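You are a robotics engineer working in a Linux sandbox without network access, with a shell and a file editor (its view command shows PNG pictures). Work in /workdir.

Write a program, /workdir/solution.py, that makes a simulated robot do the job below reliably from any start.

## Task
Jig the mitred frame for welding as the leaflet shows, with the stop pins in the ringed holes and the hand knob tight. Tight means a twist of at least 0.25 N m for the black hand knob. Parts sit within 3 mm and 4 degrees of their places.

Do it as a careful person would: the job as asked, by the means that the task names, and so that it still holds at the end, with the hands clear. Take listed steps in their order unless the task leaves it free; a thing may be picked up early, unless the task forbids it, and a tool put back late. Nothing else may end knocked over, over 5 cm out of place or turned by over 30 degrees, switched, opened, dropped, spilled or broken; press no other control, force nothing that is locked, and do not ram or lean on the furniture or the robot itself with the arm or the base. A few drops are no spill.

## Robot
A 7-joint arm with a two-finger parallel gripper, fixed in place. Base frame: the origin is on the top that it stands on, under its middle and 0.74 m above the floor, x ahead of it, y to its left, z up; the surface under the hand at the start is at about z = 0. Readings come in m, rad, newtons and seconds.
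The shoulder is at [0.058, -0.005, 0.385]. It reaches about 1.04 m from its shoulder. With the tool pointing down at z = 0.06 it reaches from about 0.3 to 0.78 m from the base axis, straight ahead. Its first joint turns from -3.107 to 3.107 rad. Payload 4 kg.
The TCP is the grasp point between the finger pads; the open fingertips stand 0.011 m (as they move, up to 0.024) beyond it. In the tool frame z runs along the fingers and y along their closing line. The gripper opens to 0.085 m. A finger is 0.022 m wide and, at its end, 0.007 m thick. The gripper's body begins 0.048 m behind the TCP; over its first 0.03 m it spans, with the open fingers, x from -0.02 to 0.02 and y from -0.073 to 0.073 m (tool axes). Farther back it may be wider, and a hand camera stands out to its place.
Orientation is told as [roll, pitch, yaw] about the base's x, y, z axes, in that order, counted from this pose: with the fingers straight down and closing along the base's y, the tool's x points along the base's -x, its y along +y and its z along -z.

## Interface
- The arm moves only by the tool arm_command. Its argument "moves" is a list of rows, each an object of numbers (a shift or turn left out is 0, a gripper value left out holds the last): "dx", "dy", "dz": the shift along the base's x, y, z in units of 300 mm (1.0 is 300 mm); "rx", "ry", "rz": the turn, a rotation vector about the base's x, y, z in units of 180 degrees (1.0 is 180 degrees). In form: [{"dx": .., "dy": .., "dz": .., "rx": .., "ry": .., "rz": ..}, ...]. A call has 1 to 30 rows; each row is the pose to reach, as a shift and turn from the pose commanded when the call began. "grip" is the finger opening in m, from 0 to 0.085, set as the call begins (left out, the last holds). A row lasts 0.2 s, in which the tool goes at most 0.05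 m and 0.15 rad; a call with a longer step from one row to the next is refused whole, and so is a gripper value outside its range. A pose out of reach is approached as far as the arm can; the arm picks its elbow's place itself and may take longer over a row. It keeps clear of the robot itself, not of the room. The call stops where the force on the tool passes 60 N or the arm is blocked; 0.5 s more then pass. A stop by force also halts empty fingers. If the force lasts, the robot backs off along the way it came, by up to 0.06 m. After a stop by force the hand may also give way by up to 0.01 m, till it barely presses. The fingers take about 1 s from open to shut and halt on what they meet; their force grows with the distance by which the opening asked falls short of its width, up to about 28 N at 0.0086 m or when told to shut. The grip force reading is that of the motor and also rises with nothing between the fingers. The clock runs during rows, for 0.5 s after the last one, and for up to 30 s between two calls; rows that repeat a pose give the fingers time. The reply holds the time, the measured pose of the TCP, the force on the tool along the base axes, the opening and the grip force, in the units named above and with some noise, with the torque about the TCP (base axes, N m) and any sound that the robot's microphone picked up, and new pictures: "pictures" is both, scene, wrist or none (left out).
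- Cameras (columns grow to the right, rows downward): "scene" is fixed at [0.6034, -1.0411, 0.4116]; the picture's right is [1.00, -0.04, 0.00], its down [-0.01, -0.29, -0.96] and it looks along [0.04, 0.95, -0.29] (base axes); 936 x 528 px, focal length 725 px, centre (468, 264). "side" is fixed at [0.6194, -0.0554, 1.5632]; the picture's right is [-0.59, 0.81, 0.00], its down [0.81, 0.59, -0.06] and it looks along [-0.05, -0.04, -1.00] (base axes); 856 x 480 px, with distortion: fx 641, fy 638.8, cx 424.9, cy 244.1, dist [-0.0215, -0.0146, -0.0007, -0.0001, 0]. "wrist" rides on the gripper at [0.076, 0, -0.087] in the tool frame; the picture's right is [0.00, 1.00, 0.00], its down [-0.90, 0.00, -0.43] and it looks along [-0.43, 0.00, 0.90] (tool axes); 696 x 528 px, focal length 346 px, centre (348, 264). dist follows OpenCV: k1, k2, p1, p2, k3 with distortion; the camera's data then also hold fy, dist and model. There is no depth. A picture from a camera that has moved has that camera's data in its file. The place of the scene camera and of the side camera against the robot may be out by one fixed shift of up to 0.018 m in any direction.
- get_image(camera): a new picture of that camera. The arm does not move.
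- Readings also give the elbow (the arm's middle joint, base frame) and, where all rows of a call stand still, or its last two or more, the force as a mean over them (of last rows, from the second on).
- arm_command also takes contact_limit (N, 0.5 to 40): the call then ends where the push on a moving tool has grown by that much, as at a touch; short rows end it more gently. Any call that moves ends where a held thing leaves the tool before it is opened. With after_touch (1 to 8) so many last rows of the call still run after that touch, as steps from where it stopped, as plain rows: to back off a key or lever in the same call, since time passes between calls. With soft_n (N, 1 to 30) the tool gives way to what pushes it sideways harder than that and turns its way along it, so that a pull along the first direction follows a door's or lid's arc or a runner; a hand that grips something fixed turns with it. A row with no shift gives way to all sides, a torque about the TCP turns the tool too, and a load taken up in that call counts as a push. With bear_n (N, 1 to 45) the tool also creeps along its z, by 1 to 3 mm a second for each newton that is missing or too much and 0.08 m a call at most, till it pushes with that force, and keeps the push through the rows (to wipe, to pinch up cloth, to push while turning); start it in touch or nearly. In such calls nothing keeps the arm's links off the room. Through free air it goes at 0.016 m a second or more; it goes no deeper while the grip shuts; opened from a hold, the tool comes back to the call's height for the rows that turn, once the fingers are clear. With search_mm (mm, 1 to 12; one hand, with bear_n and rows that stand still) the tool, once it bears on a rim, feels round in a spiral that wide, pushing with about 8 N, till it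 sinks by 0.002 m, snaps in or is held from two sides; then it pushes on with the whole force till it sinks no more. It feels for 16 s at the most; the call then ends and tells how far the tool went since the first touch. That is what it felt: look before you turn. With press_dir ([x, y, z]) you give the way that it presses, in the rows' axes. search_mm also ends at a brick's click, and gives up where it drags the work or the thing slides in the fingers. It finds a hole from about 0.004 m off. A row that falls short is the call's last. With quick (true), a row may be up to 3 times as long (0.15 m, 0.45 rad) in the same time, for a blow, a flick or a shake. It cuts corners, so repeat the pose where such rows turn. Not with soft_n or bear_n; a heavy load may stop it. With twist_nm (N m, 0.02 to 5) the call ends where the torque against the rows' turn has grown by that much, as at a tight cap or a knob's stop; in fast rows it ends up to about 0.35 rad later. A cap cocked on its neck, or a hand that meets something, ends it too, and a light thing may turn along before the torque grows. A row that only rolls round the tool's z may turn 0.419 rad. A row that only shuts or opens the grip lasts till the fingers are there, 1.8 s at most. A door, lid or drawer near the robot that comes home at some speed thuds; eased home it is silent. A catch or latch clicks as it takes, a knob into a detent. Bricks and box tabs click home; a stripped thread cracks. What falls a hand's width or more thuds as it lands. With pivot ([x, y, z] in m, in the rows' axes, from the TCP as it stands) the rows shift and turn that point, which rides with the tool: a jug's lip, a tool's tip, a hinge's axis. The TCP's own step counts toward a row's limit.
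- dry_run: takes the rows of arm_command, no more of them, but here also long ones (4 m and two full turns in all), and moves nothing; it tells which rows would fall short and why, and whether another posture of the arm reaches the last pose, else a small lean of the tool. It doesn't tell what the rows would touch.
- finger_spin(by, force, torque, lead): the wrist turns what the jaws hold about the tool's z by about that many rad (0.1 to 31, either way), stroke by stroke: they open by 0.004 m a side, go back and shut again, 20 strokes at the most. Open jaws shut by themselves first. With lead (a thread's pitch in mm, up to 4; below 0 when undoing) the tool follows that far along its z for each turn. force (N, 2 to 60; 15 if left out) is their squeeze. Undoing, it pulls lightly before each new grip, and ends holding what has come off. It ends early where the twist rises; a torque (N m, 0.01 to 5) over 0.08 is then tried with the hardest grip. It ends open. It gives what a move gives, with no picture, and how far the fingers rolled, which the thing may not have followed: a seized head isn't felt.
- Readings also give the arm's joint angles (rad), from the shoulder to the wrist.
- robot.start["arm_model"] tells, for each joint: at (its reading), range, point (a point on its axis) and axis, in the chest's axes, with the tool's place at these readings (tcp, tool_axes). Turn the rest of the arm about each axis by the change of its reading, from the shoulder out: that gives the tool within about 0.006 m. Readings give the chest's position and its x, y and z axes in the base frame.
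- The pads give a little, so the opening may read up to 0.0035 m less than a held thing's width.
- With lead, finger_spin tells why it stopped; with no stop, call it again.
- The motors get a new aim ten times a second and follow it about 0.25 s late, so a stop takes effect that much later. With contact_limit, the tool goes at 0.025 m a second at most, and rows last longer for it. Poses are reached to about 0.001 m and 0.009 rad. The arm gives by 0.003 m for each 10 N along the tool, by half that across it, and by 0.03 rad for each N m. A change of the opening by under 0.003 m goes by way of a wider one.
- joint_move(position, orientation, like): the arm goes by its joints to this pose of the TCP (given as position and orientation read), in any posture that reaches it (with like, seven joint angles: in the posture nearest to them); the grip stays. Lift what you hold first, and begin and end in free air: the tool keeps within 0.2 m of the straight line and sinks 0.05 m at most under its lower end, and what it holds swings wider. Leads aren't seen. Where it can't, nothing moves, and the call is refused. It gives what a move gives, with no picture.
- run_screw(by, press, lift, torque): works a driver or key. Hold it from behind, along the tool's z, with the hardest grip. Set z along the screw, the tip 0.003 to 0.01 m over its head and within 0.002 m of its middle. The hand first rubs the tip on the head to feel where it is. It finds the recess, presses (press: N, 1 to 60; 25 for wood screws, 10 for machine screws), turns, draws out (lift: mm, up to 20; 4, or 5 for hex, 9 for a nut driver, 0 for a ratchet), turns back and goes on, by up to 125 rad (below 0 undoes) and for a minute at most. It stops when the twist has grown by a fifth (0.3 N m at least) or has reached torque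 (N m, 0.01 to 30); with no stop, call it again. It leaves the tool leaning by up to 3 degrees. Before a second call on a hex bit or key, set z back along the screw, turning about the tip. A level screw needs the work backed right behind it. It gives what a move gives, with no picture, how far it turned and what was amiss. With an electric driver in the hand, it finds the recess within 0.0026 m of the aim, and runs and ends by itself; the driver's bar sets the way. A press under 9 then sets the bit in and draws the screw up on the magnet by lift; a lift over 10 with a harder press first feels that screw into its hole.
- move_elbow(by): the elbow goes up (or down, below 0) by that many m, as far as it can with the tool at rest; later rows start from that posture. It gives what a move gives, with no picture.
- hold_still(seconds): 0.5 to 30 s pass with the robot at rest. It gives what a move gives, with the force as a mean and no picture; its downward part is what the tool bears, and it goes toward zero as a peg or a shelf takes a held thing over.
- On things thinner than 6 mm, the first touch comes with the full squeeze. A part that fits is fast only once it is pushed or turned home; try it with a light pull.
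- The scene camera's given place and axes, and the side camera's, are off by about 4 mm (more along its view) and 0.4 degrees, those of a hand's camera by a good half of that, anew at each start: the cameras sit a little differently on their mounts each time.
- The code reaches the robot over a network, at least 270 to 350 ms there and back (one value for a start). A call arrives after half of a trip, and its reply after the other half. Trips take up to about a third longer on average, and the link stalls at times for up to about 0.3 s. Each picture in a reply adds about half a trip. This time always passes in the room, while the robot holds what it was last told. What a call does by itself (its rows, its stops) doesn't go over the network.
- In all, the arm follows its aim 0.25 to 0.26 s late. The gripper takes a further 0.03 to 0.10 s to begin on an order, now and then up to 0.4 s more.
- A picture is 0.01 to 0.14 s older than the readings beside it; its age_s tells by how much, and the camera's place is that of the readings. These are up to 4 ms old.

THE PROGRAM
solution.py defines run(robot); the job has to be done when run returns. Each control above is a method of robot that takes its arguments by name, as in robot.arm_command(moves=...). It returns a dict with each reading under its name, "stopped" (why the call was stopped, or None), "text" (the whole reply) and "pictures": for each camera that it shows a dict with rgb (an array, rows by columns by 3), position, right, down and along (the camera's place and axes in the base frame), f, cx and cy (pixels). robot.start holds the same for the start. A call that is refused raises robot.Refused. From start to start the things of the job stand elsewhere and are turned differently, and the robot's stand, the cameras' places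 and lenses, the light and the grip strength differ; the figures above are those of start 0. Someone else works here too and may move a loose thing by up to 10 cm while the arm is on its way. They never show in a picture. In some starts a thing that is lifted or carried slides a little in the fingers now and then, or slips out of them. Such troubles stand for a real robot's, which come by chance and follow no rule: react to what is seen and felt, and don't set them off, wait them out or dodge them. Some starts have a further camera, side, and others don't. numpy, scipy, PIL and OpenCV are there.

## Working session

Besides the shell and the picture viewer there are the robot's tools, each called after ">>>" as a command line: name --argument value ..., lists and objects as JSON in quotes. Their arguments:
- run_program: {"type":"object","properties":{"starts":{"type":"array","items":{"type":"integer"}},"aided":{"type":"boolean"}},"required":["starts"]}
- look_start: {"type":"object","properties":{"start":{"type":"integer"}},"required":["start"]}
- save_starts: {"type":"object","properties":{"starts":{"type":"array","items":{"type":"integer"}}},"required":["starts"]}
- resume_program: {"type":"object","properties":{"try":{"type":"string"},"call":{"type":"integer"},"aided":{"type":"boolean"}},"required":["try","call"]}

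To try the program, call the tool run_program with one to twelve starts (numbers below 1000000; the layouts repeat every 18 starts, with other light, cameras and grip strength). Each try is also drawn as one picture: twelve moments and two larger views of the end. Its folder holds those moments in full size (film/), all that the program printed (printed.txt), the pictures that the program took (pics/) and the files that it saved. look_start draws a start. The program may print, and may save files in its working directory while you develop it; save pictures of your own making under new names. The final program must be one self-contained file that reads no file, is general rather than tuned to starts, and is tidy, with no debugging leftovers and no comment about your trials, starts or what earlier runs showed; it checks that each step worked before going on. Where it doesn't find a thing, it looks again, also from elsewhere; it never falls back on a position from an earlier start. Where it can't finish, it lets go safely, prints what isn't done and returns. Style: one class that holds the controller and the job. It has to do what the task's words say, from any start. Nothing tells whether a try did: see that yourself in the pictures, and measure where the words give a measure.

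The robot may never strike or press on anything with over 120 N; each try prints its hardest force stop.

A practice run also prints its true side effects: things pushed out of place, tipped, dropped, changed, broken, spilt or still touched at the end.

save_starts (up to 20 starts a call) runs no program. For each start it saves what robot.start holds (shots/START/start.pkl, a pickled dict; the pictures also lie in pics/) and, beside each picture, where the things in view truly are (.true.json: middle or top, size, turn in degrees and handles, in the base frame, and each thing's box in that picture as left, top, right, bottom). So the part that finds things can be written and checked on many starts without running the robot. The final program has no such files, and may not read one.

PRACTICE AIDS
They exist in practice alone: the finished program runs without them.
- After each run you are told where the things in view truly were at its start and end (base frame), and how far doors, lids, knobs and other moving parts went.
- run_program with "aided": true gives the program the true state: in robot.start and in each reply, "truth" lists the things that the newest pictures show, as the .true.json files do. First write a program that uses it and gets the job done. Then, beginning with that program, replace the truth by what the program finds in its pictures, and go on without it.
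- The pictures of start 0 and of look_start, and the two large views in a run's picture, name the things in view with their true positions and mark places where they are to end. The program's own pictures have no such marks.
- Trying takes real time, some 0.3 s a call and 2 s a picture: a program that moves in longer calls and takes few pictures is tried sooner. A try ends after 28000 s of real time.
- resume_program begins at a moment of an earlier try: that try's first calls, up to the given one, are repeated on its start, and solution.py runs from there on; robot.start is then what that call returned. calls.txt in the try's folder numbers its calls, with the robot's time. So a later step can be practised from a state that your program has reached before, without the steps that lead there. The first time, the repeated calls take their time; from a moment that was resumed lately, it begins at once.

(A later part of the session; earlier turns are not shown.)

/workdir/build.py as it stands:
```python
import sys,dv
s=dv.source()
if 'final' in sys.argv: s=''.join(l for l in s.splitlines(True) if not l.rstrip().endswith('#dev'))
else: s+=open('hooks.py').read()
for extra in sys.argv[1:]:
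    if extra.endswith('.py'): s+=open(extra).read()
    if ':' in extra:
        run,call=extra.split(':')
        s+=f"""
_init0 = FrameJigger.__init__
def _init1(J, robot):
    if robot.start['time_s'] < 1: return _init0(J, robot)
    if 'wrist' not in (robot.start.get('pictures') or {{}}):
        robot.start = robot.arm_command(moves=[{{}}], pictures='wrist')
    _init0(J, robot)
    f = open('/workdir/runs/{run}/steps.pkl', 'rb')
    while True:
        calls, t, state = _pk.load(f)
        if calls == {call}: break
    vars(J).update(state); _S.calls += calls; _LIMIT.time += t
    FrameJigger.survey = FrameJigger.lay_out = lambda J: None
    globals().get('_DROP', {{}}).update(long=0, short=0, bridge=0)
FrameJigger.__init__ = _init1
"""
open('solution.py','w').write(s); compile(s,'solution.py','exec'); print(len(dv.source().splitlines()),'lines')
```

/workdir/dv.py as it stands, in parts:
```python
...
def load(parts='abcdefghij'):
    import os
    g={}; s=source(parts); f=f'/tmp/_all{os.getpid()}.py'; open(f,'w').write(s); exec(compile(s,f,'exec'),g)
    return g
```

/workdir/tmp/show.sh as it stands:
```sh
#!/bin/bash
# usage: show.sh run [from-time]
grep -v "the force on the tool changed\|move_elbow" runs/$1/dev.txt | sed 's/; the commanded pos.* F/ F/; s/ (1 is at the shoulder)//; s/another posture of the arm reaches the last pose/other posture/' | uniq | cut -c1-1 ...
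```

View /workdir/tmp/o.png

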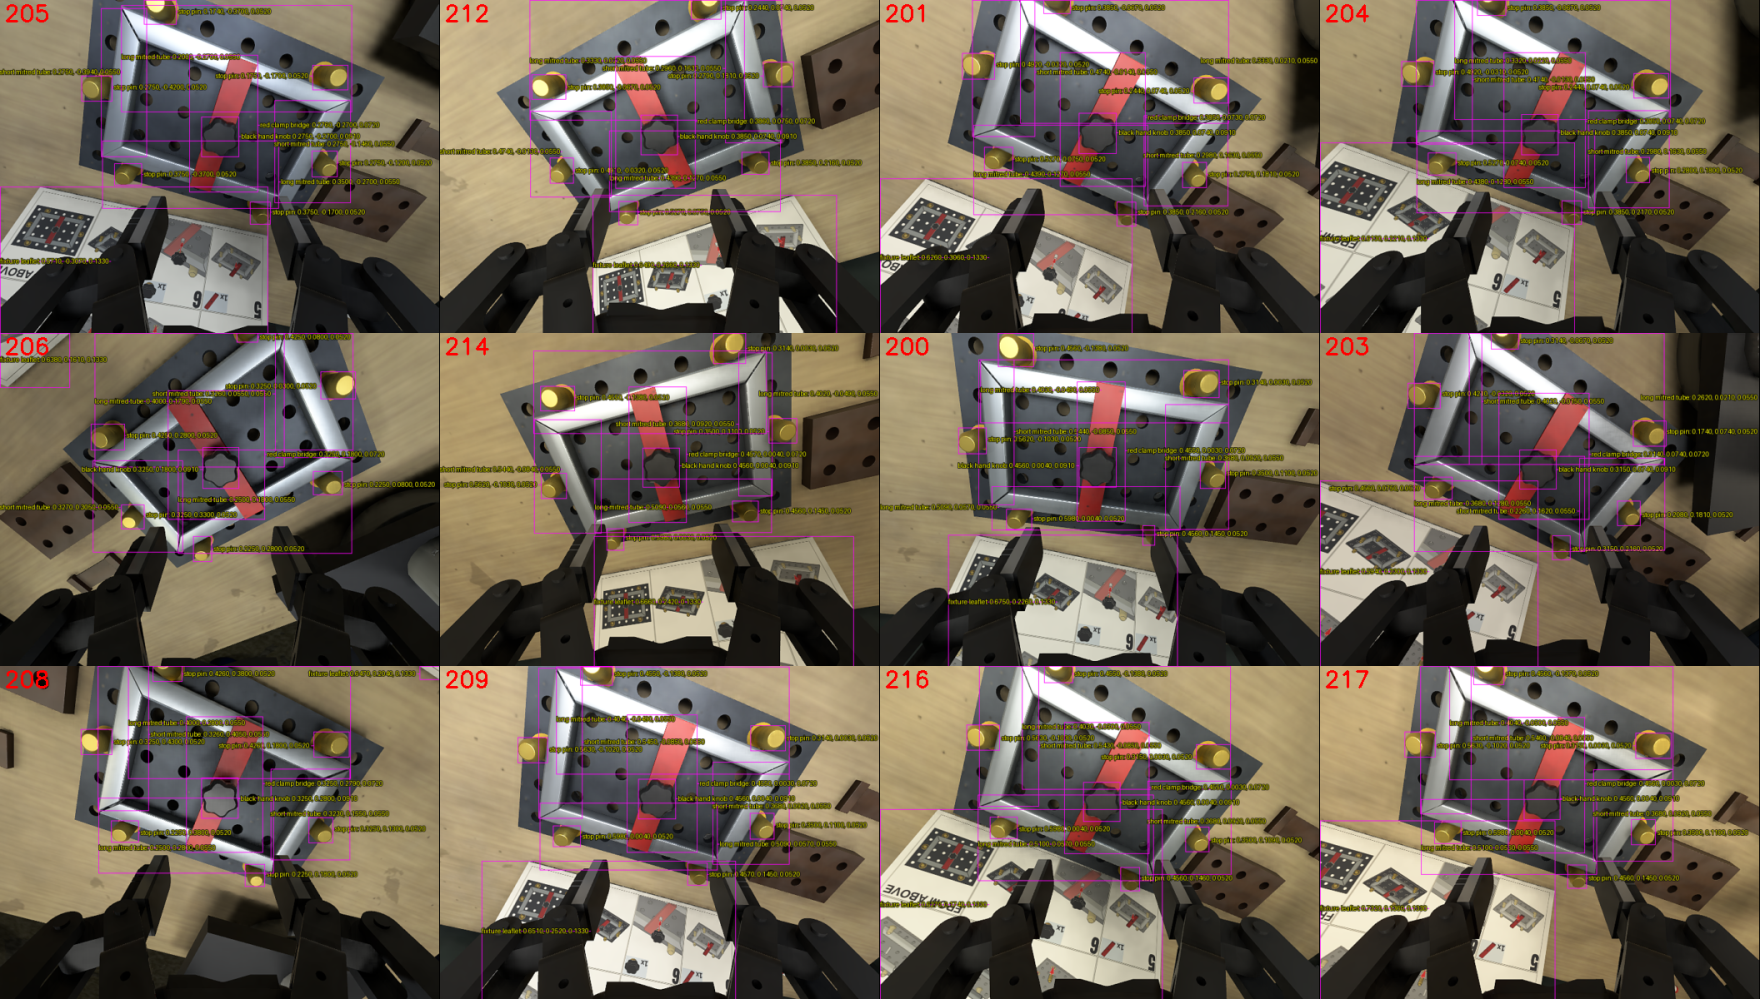

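```bash
cd /workdir; grep -n "finger_spin" runs/025_start102/dev.txt runs/019_start81/dev.txt | cut -c1-420; head -20 runs/029_start206/calls.txt; ls runs/029_start206/pics | head; ls runs/029_start206/pics | wc -l; cat runs/029_start206/pics/$(ls runs/029_start206/pics | sed -n 21p) | head -50
```

```text
runs/025_start102/dev.txt:231:      c924 finger_spin {'by': 25, 'force': 20, 'torque': 0.5, 'lead': 1.25} the twist at the wrist rose to the torque asked for F [-0.2, -0.2, 0.3] w 0.0605
runs/019_start81/dev.txt:151:      c670 finger_spin {'by': 25, 'force': 20, 'torque': 0.5, 'lead': 1.25} the twist at the wrist rose to the torque asked for F [-0.3, 0.1, -0.2] w 0.0633
1 1.4 s move_elbow
2 2.6 s arm_command
3 4.4 s arm_command
4 12.6 s joint_move
5 13.9 s arm_command
6 14.9 s arm_command
7 17.5 s arm_command
8 18.5 s arm_command
9 21.2 s arm_command
10 22.2 s arm_command
11 24.9 s arm_command
12 25.9 s arm_command
13 28.5 s arm_command
14 29.5 s arm_command
15 32.4 s arm_command
16 33.4 s arm_command
17 36.8 s arm_command
18 37.8 s arm_command
19 41.0 s arm_command
20 42.1 s arm_command
000_scene.json
000_scene.png
000_side.json
000_side.png
000_wrist.json
000_wrist.png
007_wrist.json
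007_wrist.png
009_wrist.json
009_wrist.png
176
{"position": [0.5784, 0.0018, 0.4652], "right": [0.0033, -1.0, -0.0006], "down": [-0.9863, -0.0032, -0.1649], "along": [0.1649, 0.0012, -0.9863], "f": 346.4, "cx": 348.0, "cy": 264.0, "age_s": 0.041}
```

```bash
cd /workdir; grep -h "finger_spin" runs/*/dev.txt | cut -c12-300 | sed 's/F \[.*//' | sort | uniq -c; grep -rhi "twist" runs/*/printed.txt runs/*/*.txt | cut -c1-400 | sort | uniq | head -20; python3 - <<'EOF'
import glob,json,os
for r in ('029_start206','030_start209'):
    print(r)
    fs=sorted(glob.glob(f'runs/{r}/pics/*_wrist.json'),key=lambda f:int(os.path.basename(f).split('_')[0]))
    print(' | '.join(f"{i}:{os.path.basename(f)[:3]} {[round(x*1000) for x in json.load(open(f))['position']]}" for i,f in enumerate(fs) if i>50))
EOF
```

```text
      1 finger_spin {'by': 25, 'force': 20, 'torque': 0.5, 'lead': 1.25} the grip shut on nothing 
      5 finger_spin {'by': 25, 'force': 20, 'torque': 0.5, 'lead': 1.25} the twist at the wrist rose to the torque asked for 
      c555 finger_spin {'by': 25, 'force': 20, 'torque': 0.5, 'lead': 1.25} the twist at the wrist rose to the torque asked for F [0.7, 0.7, 0.6] w 0.0631
      c622 finger_spin {'by': 25, 'force': 20, 'torque': 0.5, 'lead': 1.25} the twist at the wrist rose to the torque asked for F [-0.1, 1.3, 0.1] w 0.0605
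      c670 finger_spin {'by': 25, 'force': 20, 'torque': 0.5, 'lead': 1.25} the twist at the wrist rose to the torque asked for F [-0.3, 0.1, -0.2] w 0.0633
      c878 finger_spin {'by': 25, 'force': 20, 'torque': 0.5, 'lead': 1.25} the twist at the wrist rose to the torque asked for F [0.0, 0.1, 0.4] w 0.0605
      c924 finger_spin {'by': 25, 'force': 20, 'torque': 0.5, 'lead': 1.25} the twist at the wrist rose to the torque asked for F [-0.2, -0.2, 0.3] w 0.0605
[ 0.0008  0.0006 -0.01  ] ['fingers rolled: 8.849', 'strokes: 5', 'stopped: the twist at the wrist rose to the torque asked for']
029_start206
51:339 [435, 280, 260] | 52:343 [249, 275, 201] | 53:361 [300, 230, 296] | 54:364 [233, -347, 298] | 55:367 [294, -468, 204] | 56:370 [269, -273, 171] | 57:397 [462, 216, 297] | 58:401 [315, 183, 336] | 59:404 [473, 214, 290] | 60:407 [347, -60, 254] | 61:410 [256, -180, 236] | 62:413 [363, -102, 148] | 63:437 [386, 310, 274] | 64:440 [402, -192, 269] | 65:443 [471, -73, 253] | 66:448 [265, -116, 173] | 67:458 [302, -151, 270] | 68:461 [376, -264, 239] | 69:464 [198, -129, 171] | 70:491 [385, 72, 273] | 71:494 [316, 182, 336] | 72:497 [473, 214, 289] | 73:500 [318, 562, 264] | 74:503 [197, 629, 252] | 75:506 [247, 619, 177] | 76:516 [412, 181, 216] | 77:524 [387, 170, 283] | 78:527 [404, 166, 324] | 79:530 [357, 34, 291] | 80:533 [398, 641, 236] | 81:536 [489, 599, 218] | 82:539 [437, 693, 186] | 83:559 [103, 609, 228] | 84:562 [90, 483, 231] | 85:565 [112, 616, 176]
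030_start209
51:335 [450, -5, 331] | 52:338 [732, -244, 306] | 53:342 [625, -202, 272] | 54:345 [790, -211, 181] | 55:362 [658, -196, 316] | 56:365 [631, -344, 281] | 57:369 [734, -229, 305] | 58:372 [695, -353, 277] | 59:378 [796, -196, 170] | 60:404 [578, 66, 293] | 61:407 [865, -281, 307] | 62:410 [752, -240, 272] | 63:413 [876, -403, 200] | 64:425 [785, -240, 305] | 65:428 [794, -308, 296] | 66:432 [696, -287, 132] | 67:464 [396, -119, 292] | 68:467 [391, -127, 335] | 69:471 [463, -75, 338] | 70:474 [459, -101, 215] | 71:492 [392, -117, 295] | 72:496 [402, -52, 319] | 73:499 [554, -51, 310] | 74:503 [538, -256, 262] | 75:506 [413, -208, 224] | 76:509 [606, -289, 264] | 77:512 [487, -242, 227] | 78:517 [692, -135, 175] | 79:544 [429, 112, 269] | 80:549 [630, -212, 264] | 81:552 [500, -163, 266] | 82:555 [634, -141, 183] | 83:572 [633, -212, 264] | 84:576 [497, -164, 266] | 85:579 [603, -200, 174] | 86:602 [595, -47, 270] | 87:605 [514, 59, 321] | 88:608 [448, -3, 330] | 89:613 [258, 230, 250] | 90:616 [27, 262, 224] | 91:619 [143, 260, 174] | 92:633 [509, 25, 212] | 93:647 [502, 46, 281] | 94:650 [510, 60, 320] | 95:653 [449, -2, 330] | 96:656 [130, 355, 226] | 97:659 [238, 345, 212] | 98:662 [170, 379, 176]
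```

```bash
cd /workdir/tmp; cat > t50.py <<'EOF'
# raw pictures by file number: t50.py RUN:n,m ...
import sys,cv2,numpy as np
ims=[]
for a in sys.argv[1:]:
    r,ns=a.split(':')
    for n in ns.split(','):
        im=cv2.imread(f'/workdir/runs/{r}/pics/{int(n):03d}_wrist.png'); im=(255*(im/255.)**0.8).astype(np.uint8)
        cv2.putText(im,f'{r[-3:]} {n}',(5,25),0,0.9,(0,0,255),2); ims.append(cv2.resize(im,None,fx=0.75,fy=0.75,interpolation=cv2.INTER_AREA))
while len(ims)%3: ims.append(ims[0]*0)
cv2.imwrite('o.png',np.vstack([np.hstack(ims[i:i+3]) for i in range(0,len(ims),3)]))
EOF
python3 t50.py 029_start206:440,443,448,458,461,464 030_start209:549,552,555,572,576,579; sed -n '410,440p' ../runs/029_start206/calls.txt | tr '\n' ';'; echo;  sed -n '524,552p' ../runs/030_start209/calls.txt | tr '\n' ';'
```

```text
410 761.9 s arm_command;411 762.9 s arm_command;412 763.6 s dry_run;413 767.0 s arm_command;414 768.1 s arm_command;415 769.0 s dry_run;416 774.3 s arm_command;417 775.4 s arm_command;418 776.1 s dry_run;419 777.3 s arm_command;420 779.0 s arm_command;421 780.8 s arm_command;422 782.3 s arm_command;423 783.6 s arm_command;424 784.8 s arm_command;425 786.1 s arm_command;426 787.3 s arm_command;427 788.5 s arm_command;428 790.2 s arm_command;429 791.8 s arm_command;430 793.3 s arm_command;431 799.7 s arm_command;432 805.6 s arm_command;433 807.0 s arm_command;434 808.3 s arm_command;435 809.6 s arm_command;436 812.5 s arm_command;437 814.0 s arm_command;438 815.6 s arm_command;439 817.0 s arm_command;440 817.4 s dry_run;
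524 932.2 s arm_command;525 933.2 s arm_command;526 934.1 s dry_run;527 938.6 s arm_command;528 939.6 s arm_command;529 940.2 s dry_run;530 941.9 s arm_command;531 943.6 s arm_command;532 945.1 s arm_command;533 946.3 s arm_command;534 947.5 s arm_command;535 948.9 s arm_command;536 950.6 s arm_command;537 952.0 s arm_command;538 955.2 s arm_command;539 956.6 s arm_command;540 957.8 s arm_command;541 959.0 s arm_command;542 960.2 s arm_command;543 961.5 s arm_command;544 962.7 s arm_command;545 965.8 s arm_command;546 967.2 s arm_command;547 968.8 s arm_command;548 970.2 s arm_command;549 970.6 s dry_run;550 972.6 s arm_command;551 973.6 s arm_command;552 974.3 s dry_run;
```

View /workdir/tmp/o.png

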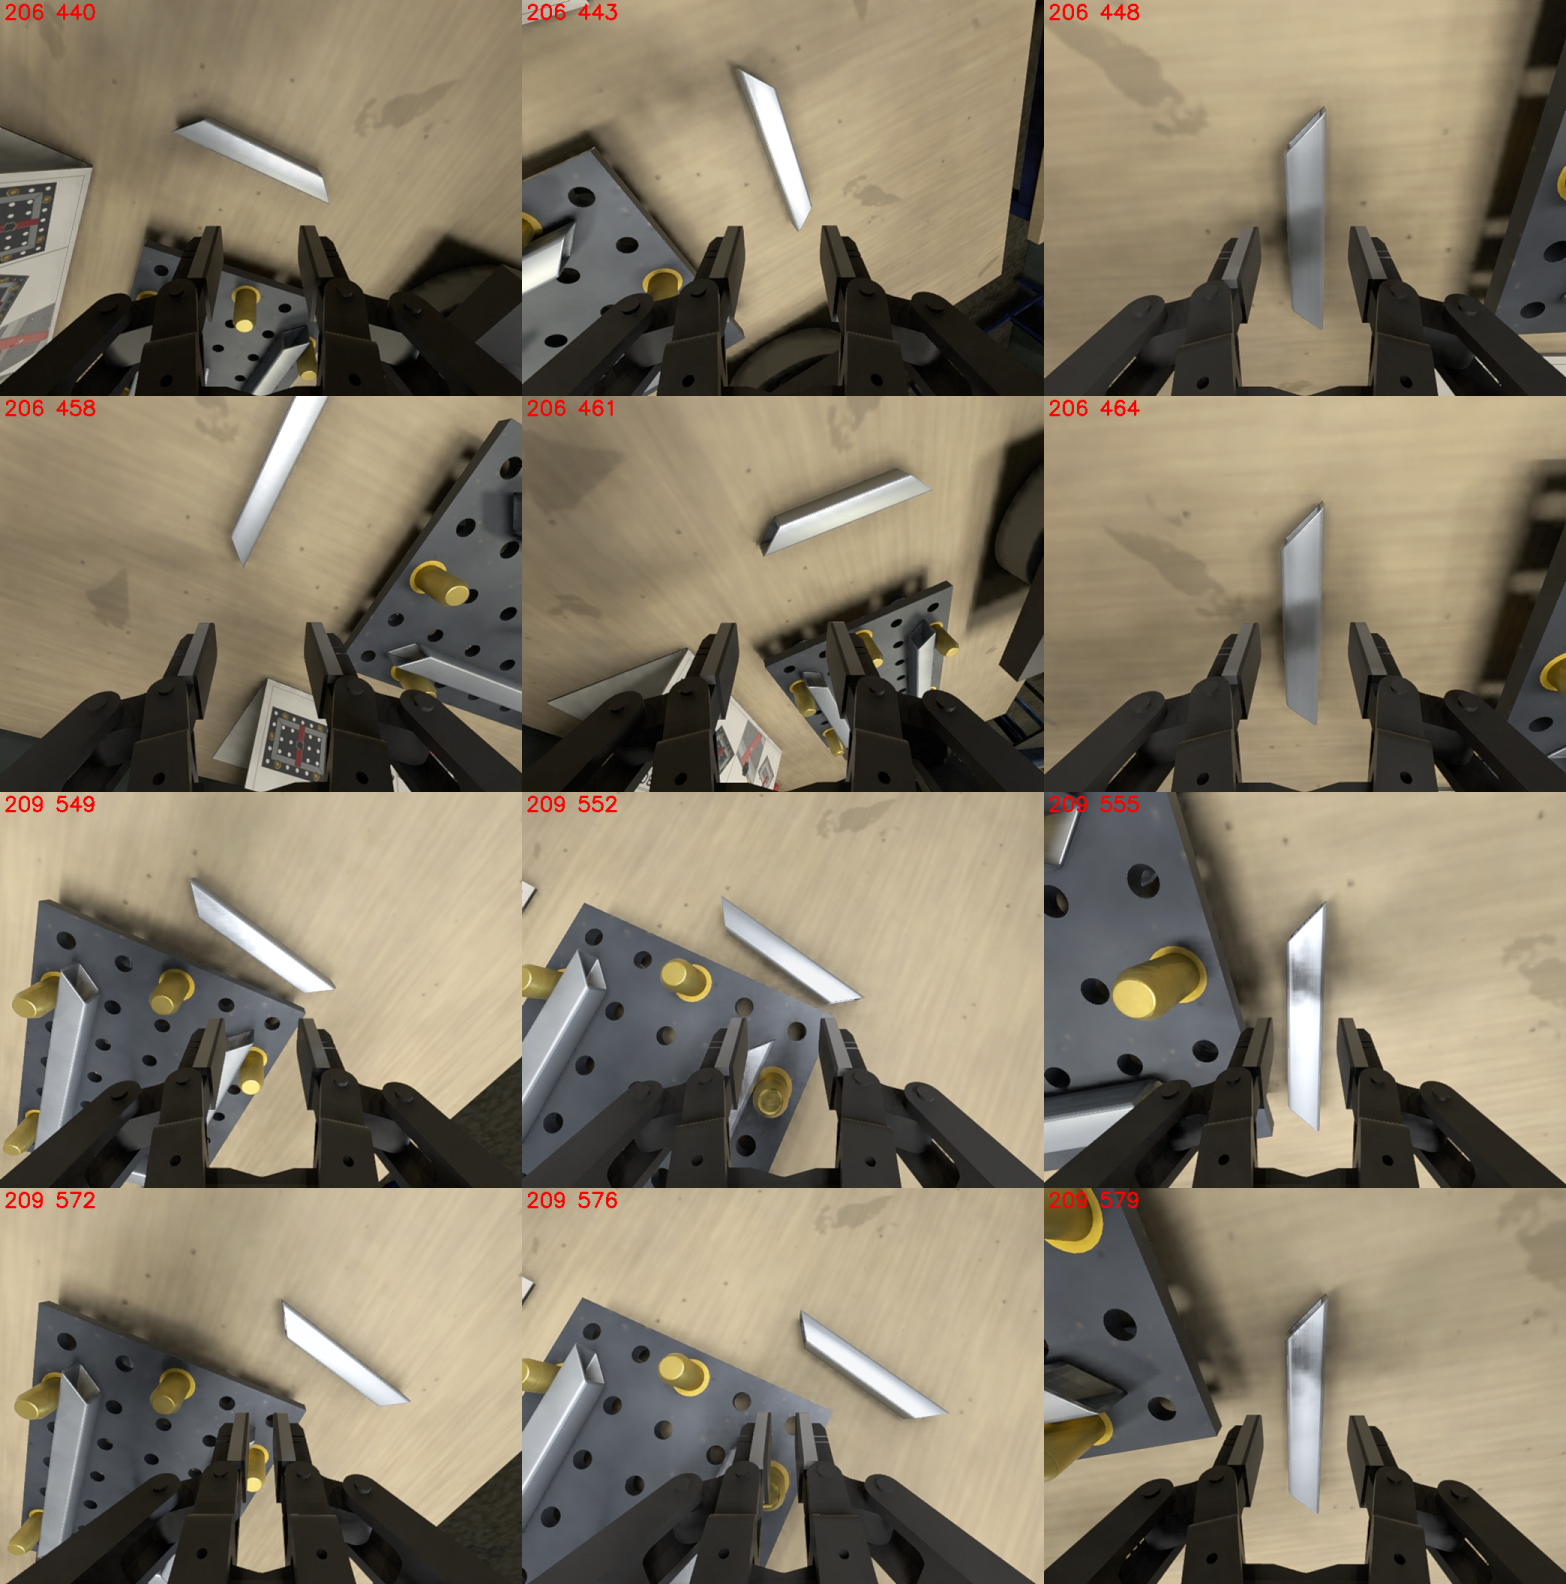

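```bash
cd /workdir; cp solution.py tmp/final_v8.py; cat x_drop.py; cat hooks.py; cat tmp/sh2.sh
```

```text
_DROP = {'pin': 2, 'long': 1, 'short': 2, 'bridge': 1, 'knob': 1}
_P = {'pin': 0.35, 'long': 0.6, 'short': 0.6, 'bridge': 1, 'knob': 1}
_sweep0, _put0 = FrameJigger.sweep, FrameJigger.put
def _put1(J, goal, way_in):
    kind = J.held.kind
    rng = np.random.default_rng(int(J.reading['time_s'] * 1000))
    if way_in is not SET_DOWN and _DROP.get(kind) and rng.random() < _P[kind]:
        _DROP[kind] -= 1; _LIMIT.time += 100; _LIMIT.troubles += 1
        stops = J.route(shift(z=way_in[0][1]) @ goal @ inverse(J.hold), J.moving_points())
        poses = sum([leg(a, b, 0.034, True) for a, b in zip(stops, stops[1:]) if np.abs(a - b).max() > 1e-4], [])
        k = int(len(poses) * rng.uniform(0.2, 0.9))
        for i in range(0, k, 25): J.follow(poses[i:min(i + 25, k)])
        _say(J, 'FORCED DROP', kind, _mm(apply(inverse(J.plate), (J.pose @ J.hold)[:3, 3])))
        J.follow([shift(z=0.01 * i) @ pose for i, pose in enumerate(poses[k:k + 3])], grip=0.06)
    return _put0(J, goal, way_in)
FrameJigger.put = _put1


# ======== development hooks (not part of the final program)
import pickle as _pk, time as _tm, copy as _cp, traceback as _tb
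np.set_printoptions(suppress=True, linewidth=250, precision=1)
_f = open('dev.txt', 'w', buffering=1)
_S = SimpleNamespace(n=0, calls=0, truth=[], t0=_tm.time())
def _say(J, *a): print(f"[{J.reading['time_s']:6.1f} c{_S.calls} v{_S.n}]", *a, file=_f)
def _mm(v): return '(' + ','.join(f'{x * 1000:.1f}' for x in v) + ')'
def _vs(J, kind, pose):
    T = [t for t in _S.truth if kind in t['name'].split()]
    if not T: return ''
    t = min(T, key=lambda t: np.linalg.norm(t['centre'] - pose[:3, 3]))
    return (f"err{_mm((pose[:3, 3] - t['centre']) @ (pose[:3, :3] if kind in TUBES else np.eye(3)))} tilt {np.degrees(np.arccos(np.clip(pose[2, 2], -1, 1))):.0f}/{t['tilt']}"
            + (f" dyaw {(np.degrees(heading(pose[:3, 0])) - t['yaw'] + 90) % 180 - 90:.1f}" if kind in ('long', 'short', 'bridge') else ''))
class _Robot:
    def __init__(s, r): s._r, s.start, s.Refused = r, r.start, r.Refused
    def __getattr__(s, n):
        def g(**kw):
            _S.calls += 1
            r = getattr(s._r, n)(**kw)
            if r.get('pictures') and 'truth' in r: _S.truth = r['truth']
            if n == 'dry_run' and 'would fall short' in r: print('      dry:', r['would fall short'][:170], file=_f)
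            elif n != 'dry_run' and (r['stopped'] or any(k.startswith('out of') for k in r)):
                print(f'      c{_S.calls} {n}', {k: v for k, v in kw.items() if k != 'moves'}, str(r['stopped'] or [r[k] for k in r if k.startswith('out of')])[:90], 'F', r['contact_force'], 'w', r['width'], file=_f)
            return r
        return g
def _hook(name, after, before=None):
    f = getattr(FrameJigger, name)
    def g(J, *a, **k):
        b = before(J, *a, **k) if before else None
        r = f(J, *a, **k)
        after(J, r, b, *a, **k)
        return r
    setattr(FrameJigger, name, g)
def _view(J, v, b):
    _S.n += 1
    st = {k: x for k, x in vars(J).items() if k not in ('robot', 'reading')}
    with open('views.pkl', 'ab') as f:
        _pk.dump((_S.n, _S.calls, {k: getattr(v, k) for k in ('hand', 'f', 'centre', 'opening')}, cv2.imencode('.png', v.rgb)[1] if False else None, st, _S.truth,
                  {k: x for k, x in J.reading.items() if k not in ('pictures', 'truth', 'text')}), f)
_hook('take_view', _view)
_hook('survey', lambda J, r, b: _say(J, 'survey', len(J.parts), 'plate', _mm(J.plate[:3, 3]), f'{np.degrees(heading(J.plate[:3, 0])):.2f}', 'mount', J.mount[:3, 3] * 1000, list(J.fixtures), [(p.kind, round(float(p.share), 2)) for p in J.parts if p.share < 0.6], 'lacks', [k for k in PARTS if J.lacking(k)]))
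_hook('inspect', lambda J, r, b, p: _say(J, 'inspect', p.kind, _mm(p.pose[:3, 3]), 'NOT FOUND' if r[0] is None else f'moved{_mm((r[0].pose - p.pose)[:3, 3])} q{r[0].share:.2f} {"SIDE " * r[0].on_side}' + _vs(J, p.kind, r[0].pose), 'known', len(J.parts)))
_hook('plan', lambda J, r, b, p, g: _say(J, ' plan', p.kind, 'None' if r is None else f'lean{np.degrees(np.arccos(-r.tool[2, 2].clip(-1, 1))):.0f} roll{np.degrees(polar(r.tool)[5]):.0f} grip{_mm((inverse(r.start) @ r.tool)[:3, 3])} open{r.opening * 1000:.0f} slide{np.linalg.norm(r.slide) * 1000:.0f} goal{_mm(apply(inverse(J.plate), r.goal[:3, 3]))}', _vs(J, p.kind, p.pose)))
_hook('pick', lambda J, r, b, *a, **k: r is not None and _say(J, ' picked w', J.reading['width'], 'T', J.reading['ft_torque']))
_hook('see_held', lambda J, r, b: _say(J, ' held', _S.held, 'kept' if np.allclose(b, J.hold) else 'UPDATED', _vs(J, J.held.kind, J.pose @ J.hold)), lambda J: J.hold.copy())
_hook('let_go', lambda J, r, b: _say(J, ' let go', _mm(apply(inverse(J.plate), b.pose[:3, 3]))), lambda J: J.held)
_hook('check', lambda J, r, b, p: _say(J, ' check', p.kind, 'OK' if p.slot is not None else 'BAD', _mm((inverse(b) @ p.pose)[:3, 3]), f'q{p.share:.2f}', _vs(J, p.kind, p.pose)), lambda J, p: p.pose.copy())
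_hook('noted', lambda J, r, b, p, pose, q, off, s: (0 < q < 0.55 or p.kind in TUBES and len(J.open_slots('short')) + len(J.open_slots('bridge')) == 1) and _say(J, ' verify', p.kind, f'q{q:.2f} off{_mm(off)} s{s[0]:.2f}', _vs(J, p.kind, pose)))
_hook('noted2', lambda J, r, b, p, q: setattr(_S, 'held', 'none' if p is None else f'saw{_mm(difference(shift(z=0.012), p)[[0, 2]])} {np.degrees(difference(shift(z=0.012), p)[4]):.1f}deg q{q - 0.1:.2f}'))
_hook('noted3', lambda J, r, b, m: m < 0.7 and _say(J, ' mitres', m.round(2)))
_hook('stroke', lambda J, r, b, p, v, t, step, top: _say(J, ' stroke', 'TOP' if top else 'side', bool(r), _mm(step), 'lean', polar(t)[3:] * 57.3, 'at', _mm(apply(inverse(p.pose), t[:3, 3]))))
_hook('roll_over', lambda J, r, b, p, v: _say(J, ' rolled', r))
_hook('lay_out', lambda J, r, b: _say(J, 'laid out'))
_hook('verify', lambda J, r, b: _say(J, 'verified', [len(J.open_slots(k)) for k in PARTS]))
_hook('search', lambda J, r, b: _say(J, 'searched; lacks', [k for k in PARTS if J.lacking(k)]))
_hook('unwind', lambda J, r, b, p: _say(J, ' unwound', b), lambda J, p: J.reading['joint angles'])
class _Abort(Exception): pass
_LIMIT = SimpleNamespace(troubles=9, time=1900, seen=0, scans=5)
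def _guard(J):
    if _LIMIT.seen > _LIMIT.troubles or J.scans >= _LIMIT.scans or J.reading['time_s'] > _LIMIT.time: raise _Abort('dev abort')
    with open('steps.pkl', 'ab') as f:
        _pk.dump((_S.calls, J.reading['time_s'], {k: x for k, x in vars(J).items() if k not in ('robot', 'reading')}), f)
_hook('recover', lambda J, r, b: None, _guard)
_hook('shove', lambda J, r, b, p, v: _say(J, ' shoved', p.kind, _mm((p.pose - b)[:3, 3]), 'lean', polar(J.pose)[3:] * 57.3), lambda J, p, v: p.pose.copy())
_hook('tighten', lambda J, r, b, p: _say(J, ' tightened', _mm(apply(inverse(J.plate), p.pose[:3, 3])), J.reading['stopped']))
_init = Trouble.__init__
def _trouble(self, *a):
    _LIMIT.seen += 1; _init(self, *a); print('   TROUBLE', *a, f'c{_S.calls}', file=_f)
Trouble.__init__ = _trouble
_run = run
def run(robot):
    try: _run(_Robot(robot))
    except Exception:
        print(_tb.format_exc(), file=_f); print('EXC', _tb.format_exc().splitlines()[-1])
    print('real', round(_tm.time() - _S.t0), 'cpu', round(_tm.process_time()), 'calls', _S.calls, 'views', _S.n, file=_f)
#!/bin/bash
for r in "$@"; do echo "== $r"; tmp/show.sh $(basename $r) | grep -v "plan [a-z]* lean\|held saw\|picked\|let go\|inspect pin.*q0.[789]\|mitres 0.[01]\| verify .* q0.[6-9]"; done
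```

```bash
cd /workdir; cat > x_load.py <<'EOF'
exec(open('/workdir/x_drop.py').read())
EOF
python3 build.py x_load.py; tail -3 solution.py
```

```text
1845 lines
        print(_tb.format_exc(), file=_f); print('EXC', _tb.format_exc().splitlines()[-1])
    print('real', round(_tm.time() - _S.t0), 'cpu', round(_tm.process_time()), 'calls', _S.calls, 'views', _S.n, file=_f)
exec(open('/workdir/x_drop.py').read())
```

>>> run_program --starts '[112,117,120,121,123,125]' --aided true

```text
start 112: the program ran to its end; ended at 1249 s after 632 calls; force stops 0; side effects: none; picture: runs/031_start112/film.png
truly, at the start (base frame, m): stop pin middle [0.565, 0.502, 0.03], turned -23.0 degrees; stop pin middle [0.354, 0.729, 0.03], turned -151.0 degrees; stop pin middle [0.491, 0.234, 0.03], turned -106.0 degrees; stop pin middle [0.228, 0.469, 0.03], turned -19.0 degrees; stop pin middle [0.28, 0.486, 0.03], turned -144.0 degrees; stop pin middle [0.474, 0.442, 0.03], turned 111.0 degrees; long mitred tube middle [0.305, -0.08, 0.013], turned -3.0 degrees; long mitred tube middle [0.205, -0.21, 0.013], turned 157.0 degrees; short mitred tube middle [0.256, 0.072, 0.013], turned 164.0 degrees; short mitred tube middle [0.369, -0.013, 0.013], turned 1.0 degrees; red clamp bridge middle [0.25, 0.63, 0.017], turned -90.0 degrees; black hand knob middle [0.122, 0.365, 0.014], turned 144.0 degrees; fixture leaflet middle [0.642, 0.231, 0.133], turned -92.0 degrees
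truly, at the end (base frame, m): stop pin middle [0.325, 0.43, 0.052], turned 0.0 degrees; stop pin middle [0.224, 0.179, 0.052], turned 169.0 degrees; stop pin middle [0.225, 0.38, 0.052], turned -69.0 degrees; stop pin middle [0.425, 0.38, 0.052], turned -65.0 degrees; stop pin middle [0.425, 0.18, 0.052], turned 178.0 degrees; stop pin middle [0.325, 0.13, 0.052], turned 61.0 degrees; long mitred tube middle [0.25, 0.28, 0.055], turned 90.0 degrees; long mitred tube middle [0.4, 0.279, 0.055], turned -90.0 degrees; short mitred tube middle [0.372, 0.061, 0.036], turned -93.0 degrees; short mitred tube middle [0.324, 0.405, 0.055], turned 0.0 degrees; red clamp bridge middle [0.249, 0.631, 0.017], turned -91.0 degrees; black hand knob middle [0.122, 0.365, 0.014], turned 144.0 degrees
the pin slipped from the fingers; trying again
the pin slipped from the fingers; trying again
the long slipped from the fingers; trying again
the short slipped from the fingers; trying again
the short slipped from the fingers; trying again
EXC <run_path>._Abort: dev abort

start 117: the program ran to its end; ended at 1902 s after 891 calls; force stops 0; side effects: none; picture: runs/031_start117/film.png
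truly, at the start (base frame, m): stop pin middle [0.38, 0.347, 0.03], turned 93.0 degrees; stop pin middle [0.36, 0.42, 0.03], turned 156.0 degrees; stop pin middle [0.511, 0.184, 0.03], turned 156.0 degrees; stop pin middle [0.239, 0.345, 0.034], turned -45.0 degrees; stop pin middle [0.326, 0.289, 0.03], turned -124.0 degrees; stop pin middle [0.269, 0.427, 0.03], turned -134.0 degrees; long mitred tube middle [0.634, -0.173, 0.013], turned 46.0 degrees; long mitred tube middle [0.753, -0.187, 0.013], turned -133.0 degrees; short mitred tube middle [0.521, -0.105, 0.013], turned 58.0 degrees; short mitred tube middle [0.533, -0.199, 0.013], turned 41.0 degrees; red clamp bridge middle [0.085, 0.269, 0.017], turned -45.0 degrees; black hand knob middle [0.179, 0.07, 0.014], turned 69.0 degrees
truly, at the end (base frame, m): stop pin middle [0.492, -0.032, 0.052], turned 42.0 degrees; stop pin middle [0.385, -0.068, 0.052], turned 82.0 degrees; stop pin middle [0.243, 0.074, 0.052], turned -102.0 degrees; stop pin middle [0.385, 0.216, 0.052], turned -70.0 degrees; stop pin middle [0.527, 0.075, 0.052], turned -34.0 degrees; stop pin middle [0.28, 0.181, 0.052], turned -153.0 degrees; long mitred tube middle [0.439, 0.127, 0.055], turned 135.0 degrees; long mitred tube middle [0.332, 0.021, 0.055], turned 135.0 degrees; short mitred tube middle [0.297, 0.163, 0.055], turned -135.0 degrees; short mitred tube middle [0.474, -0.014, 0.055], turned -135.0 degrees; red clamp bridge middle [0.385, 0.075, 0.072], turned -135.0 degrees; black hand knob middle [0.385, 0.074, 0.091], turned 38.0 degrees; fixture leaflet middle [0.657, 0.271, 0.133], turned -42.0 degrees
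the pin slipped from the fingers; trying again
the pin slipped from the fingers; trying again
the pin slipped from the fingers; trying again
the pin slipped from the fingers; trying again
the pin is no longer where it was; trying again
the long is no longer where it was; trying again
the long slipped from the fingers; trying again
the short slipped from the fingers; trying again
the short slipped from the fingers; trying again
the short slipped from the fingers; trying again
the bridge slipped from the fingers; trying again
the knob slipped from the fingers; trying again
the knob slipped from the fingers; trying again
The frame is jigged and the knob is tight.

start 120: the program ran to its end; ended at 2011 s after 957 calls; force stops 0; side effects: none; picture: runs/031_start120/film.png
truly, at the start (base frame, m): stop pin middle [0.522, 0.005, 0.03], turned -89.0 degrees; stop pin middle [0.49, -0.343, 0.03], turned 177.0 degrees; stop pin middle [0.504, -0.066, 0.03], turned -176.0 degrees; stop pin middle [0.319, 0.119, 0.03], turned -173.0 degrees; stop pin middle [0.483, -0.195, 0.03], turned -14.0 degrees; stop pin middle [0.271, -0.094, 0.03], turned -114.0 degrees; long mitred tube middle [0.202, -0.684, 0.013], turned 0.0 degrees; long mitred tube middle [0.299, -0.798, 0.013], turned 31.0 degrees; short mitred tube middle [0.24, -0.59, 0.013], turned -11.0 degrees; short mitred tube middle [0.102, -0.453, 0.013], turned -52.0 degrees; red clamp bridge middle [0.25, 0.03, 0.017], turned -90.0 degrees; black hand knob middle [0.465, 0.142, 0.014], turned -44.0 degrees; fixture leaflet middle [0.644, -0.431, 0.133], turned -86.0 degrees
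truly, at the end (base frame, m): stop pin middle [0.425, -0.22, 0.052], turned -117.0 degrees; stop pin middle [0.224, -0.42, 0.052], turned 151.0 degrees; stop pin middle [0.325, -0.47, 0.052], turned 125.0 degrees; stop pin middle [0.325, -0.17, 0.052], turned 134.0 degrees; stop pin middle [0.425, -0.42, 0.052], turned 53.0 degrees; stop pin middle [0.224, -0.22, 0.052], turned 29.0 degrees; long mitred tube middle [0.4, -0.32, 0.055], turned -90.0 degrees; long mitred tube middle [0.251, -0.319, 0.055], turned 90.0 degrees; short mitred tube middle [0.325, -0.444, 0.055], turned -180.0 degrees; short mitred tube middle [0.327, -0.195, 0.055], turned 0.0 degrees; red clamp bridge middle [0.324, -0.321, 0.072], turned 180.0 degrees; black hand knob middle [0.325, -0.32, 0.091], turned 87.0 degrees; fixture leaflet middle [0.644, -0.431, 0.133], turned -86.0 degrees
the pin slipped from the fingers; trying again
the pin slipped from the fingers; trying again
the long slipped from the fingers; trying again
the long is no longer where it was; trying again
the short slipped from the fingers; trying again
the short slipped from the fingers; trying again
the bridge slipped from the fingers; trying again
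the knob slipped from the fingers; trying again
The frame is jigged and the knob is tight.

start 121: the program ran to its end; ended at 638 s after 330 calls; force stops 0; side effects: none; picture: runs/031_start121/film.png
truly, at the start (base frame, m): stop pin middle [0.267, 0.239, 0.034], turned -45.0 degrees; stop pin middle [0.382, 0.135, 0.03], turned 13.0 degrees; stop pin middle [0.228, 0.307, 0.03], turned 57.0 degrees; stop pin middle [0.477, 0.385, 0.03], turned -162.0 degrees; stop pin middle [0.31, -0.113, 0.03], turned -28.0 degrees; stop pin middle [0.432, 0.288, 0.03], turned 91.0 degrees; long mitred tube middle [0.719, -0.296, 0.013], turned 46.0 degrees; long mitred tube middle [0.868, -0.308, 0.013], turned -156.0 degrees; short mitred tube middle [0.65, -0.161, 0.013], turned 25.0 degrees; short mitred tube middle [0.691, -0.251, 0.013], turned 39.0 degrees; red clamp bridge middle [0.191, 0.163, 0.017], turned -45.0 degrees; black hand knob middle [0.349, -0.164, 0.014], turned 0.0 degrees; marker pen middle [0.41, 0.538, 0.009], turned -60.0 degrees; fixture leaflet middle [0.735, 0.081, 0.133], turned -54.0 degrees
truly, at the end (base frame, m): stop pin middle [0.492, 0.11, 0.055], turned -69.0 degrees; stop pin middle [0.488, 0.116, 0.012], turned -173.0 degrees; stop pin middle [0.385, 0.074, 0.052], turned 19.0 degrees; stop pin middle [0.632, -0.032, 0.052], turned 160.0 degrees; stop pin middle [0.492, -0.173, 0.052], turned -21.0 degrees; stop pin middle [0.598, -0.138, 0.052], turned 26.0 degrees; long mitred tube middle [0.719, -0.296, 0.013], turned 46.0 degrees; long mitred tube middle [0.868, -0.308, 0.013], turned -156.0 degrees; short mitred tube middle [0.65, -0.161, 0.013], turned 25.0 degrees; short mitred tube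 middle [0.691, -0.251, 0.013], turned 39.0 degrees; red clamp bridge middle [0.191, 0.163, 0.017], turned -45.0 degrees; black hand knob middle [0.349, -0.164, 0.014], turned 0.0 degrees; marker pen middle [0.41, 0.538, 0.009], turned -60.0 degrees
the pin slipped from the fingers; trying again
the pin slipped from the fingers; trying again
EXC <run_path>._Abort: dev abort

start 123: the program ran to its end; ended at 1712 s after 856 calls; force stops 0; side effects: none; picture: runs/031_start123/film.png
truly, at the start (base frame, m): stop pin middle [0.401, 0.457, 0.03], turned 18.0 degrees; stop pin middle [0.241, 0.493, 0.03], turned 97.0 degrees; stop pin middle [0.337, 0.432, 0.03], turned -23.0 degrees; stop pin middle [0.397, 0.296, 0.03], turned 130.0 degrees; stop pin middle [0.423, 0.232, 0.03], turned -140.0 degrees; stop pin middle [0.244, 0.201, 0.03], turned 169.0 degrees; long mitred tube middle [0.58, -0.236, 0.013], turned 45.0 degrees; long mitred tube middle [0.685, -0.316, 0.013], turned -129.0 degrees; short mitred tube middle [0.542, -0.098, 0.013], turned 29.0 degrees; short mitred tube middle [0.618, -0.122, 0.013], turned 47.0 degrees; red clamp bridge middle [0.085, 0.269, 0.017], turned -45.0 degrees; black hand knob middle [0.188, 0.027, 0.014], turned -73.0 degrees; fixture leaflet middle [0.629, 0.285, 0.133], turned -48.0 degrees; marker pen middle [0.304, 0.644, 0.009], turned -60.0 degrees
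truly, at the end (base frame, m): stop pin middle [0.279, 0.181, 0.052], turned -23.0 degrees; stop pin middle [0.244, 0.074, 0.052], turned 27.0 degrees; stop pin middle [0.385, -0.068, 0.052], turned -102.0 degrees; stop pin middle [0.385, 0.216, 0.052], turned 105.0 degrees; stop pin middle [0.492, -0.032, 0.052], turned -177.0 degrees; stop pin middle [0.527, 0.074, 0.052], turned 35.0 degrees; long mitred tube middle [0.439, 0.127, 0.055], turned -45.0 degrees; long mitred tube middle [0.332, 0.021, 0.055], turned -45.0 degrees; short mitred tube middle [0.474, -0.013, 0.055], turned -135.0 degrees; short mitred tube middle [0.297, 0.163, 0.055], turned 45.0 degrees; red clamp bridge middle [0.385, 0.074, 0.072], turned -135.0 degrees; black hand knob middle [0.347, -0.18, 0.019], turned -124.0 degrees
the pin slipped from the fingers; trying again
the pin slipped from the fingers; trying again
the long slipped from the fingers; trying again
the short slipped from the fingers; trying again
the short slipped from the fingers; trying again
the bridge slipped from the fingers; trying again
the knob slipped from the fingers; trying again
EXC <run_path>._Abort: dev abort

start 125: the program ran to its end; ended at 1666 s after 812 calls; force stops 0; side effects: none; picture: runs/031_start125/film.png
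truly, at the start (base frame, m): stop pin middle [0.26, 0.436, 0.03], turned 104.0 degrees; stop pin middle [0.354, 0.287, 0.03], turned -170.0 degrees; stop pin middle [0.487, 0.197, 0.03], turned -122.0 degrees; stop pin middle [0.101, 0.342, 0.03], turned 107.0 degrees; stop pin middle [0.236, 0.177, 0.03], turned 49.0 degrees; stop pin middle [0.565, 0.144, 0.03], turned 140.0 degrees; long mitred tube middle [0.717, -0.203, 0.013], turned 51.0 degrees; long mitred tube middle [0.793, -0.326, 0.013], turned -117.0 degrees; short mitred tube middle [0.668, -0.052, 0.013], turned 38.0 degrees; short mitred tube middle [0.516, -0.247, 0.013], turned 85.0 degrees; red clamp bridge middle [0.119, 0.229, 0.017], turned -46.0 degrees; black hand knob middle [0.351, 0.419, 0.014], turned 119.0 degrees
truly, at the end (base frame, m): stop pin middle [0.279, 0.039, 0.052], turned 35.0 degrees; stop pin middle [0.527, -0.067, 0.052], turned 151.0 degrees; stop pin middle [0.563, 0.039, 0.052], turned -153.0 degrees; stop pin middle [0.315, 0.146, 0.052], turned 45.0 degrees; stop pin middle [0.421, -0.103, 0.052], turned 112.0 degrees; stop pin middle [0.421, 0.181, 0.052], turned 148.0 degrees; long mitred tube middle [0.367, -0.014, 0.055], turned -45.0 degrees; long mitred tube middle [0.475, 0.092, 0.055], turned -45.0 degrees; short mitred tube middle [0.333, 0.129, 0.055], turned 45.0 degrees; short mitred tube middle [0.509, -0.049, 0.055], turned -135.0 degrees; red clamp bridge middle [0.421, 0.039, 0.072], turned -135.0 degrees; black hand knob middle [0.365, 0.11, 0.056], turned -81.0 degrees; fixture leaflet middle [0.628, 0.283, 0.133], turned -46.0 degrees
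the pin slipped from the fingers; trying again
the long slipped from the fingers; trying again
the long is no longer where it was; trying again
the long is no longer where it was; trying again
the short slipped from the fingers; trying again
the short slipped from the fingers; trying again
the bridge slipped from the fingers; trying again
the knob slipped from the fingers; trying again
the knob is no longer where it was; trying again
the knob slipped from the fingers; trying again
no free way was found; trying again
no free way was found; trying again
no free way was found; trying again
no free way was found; trying again
Giving up: a step kept going wrong.
Not fitted: 1 knob.
```

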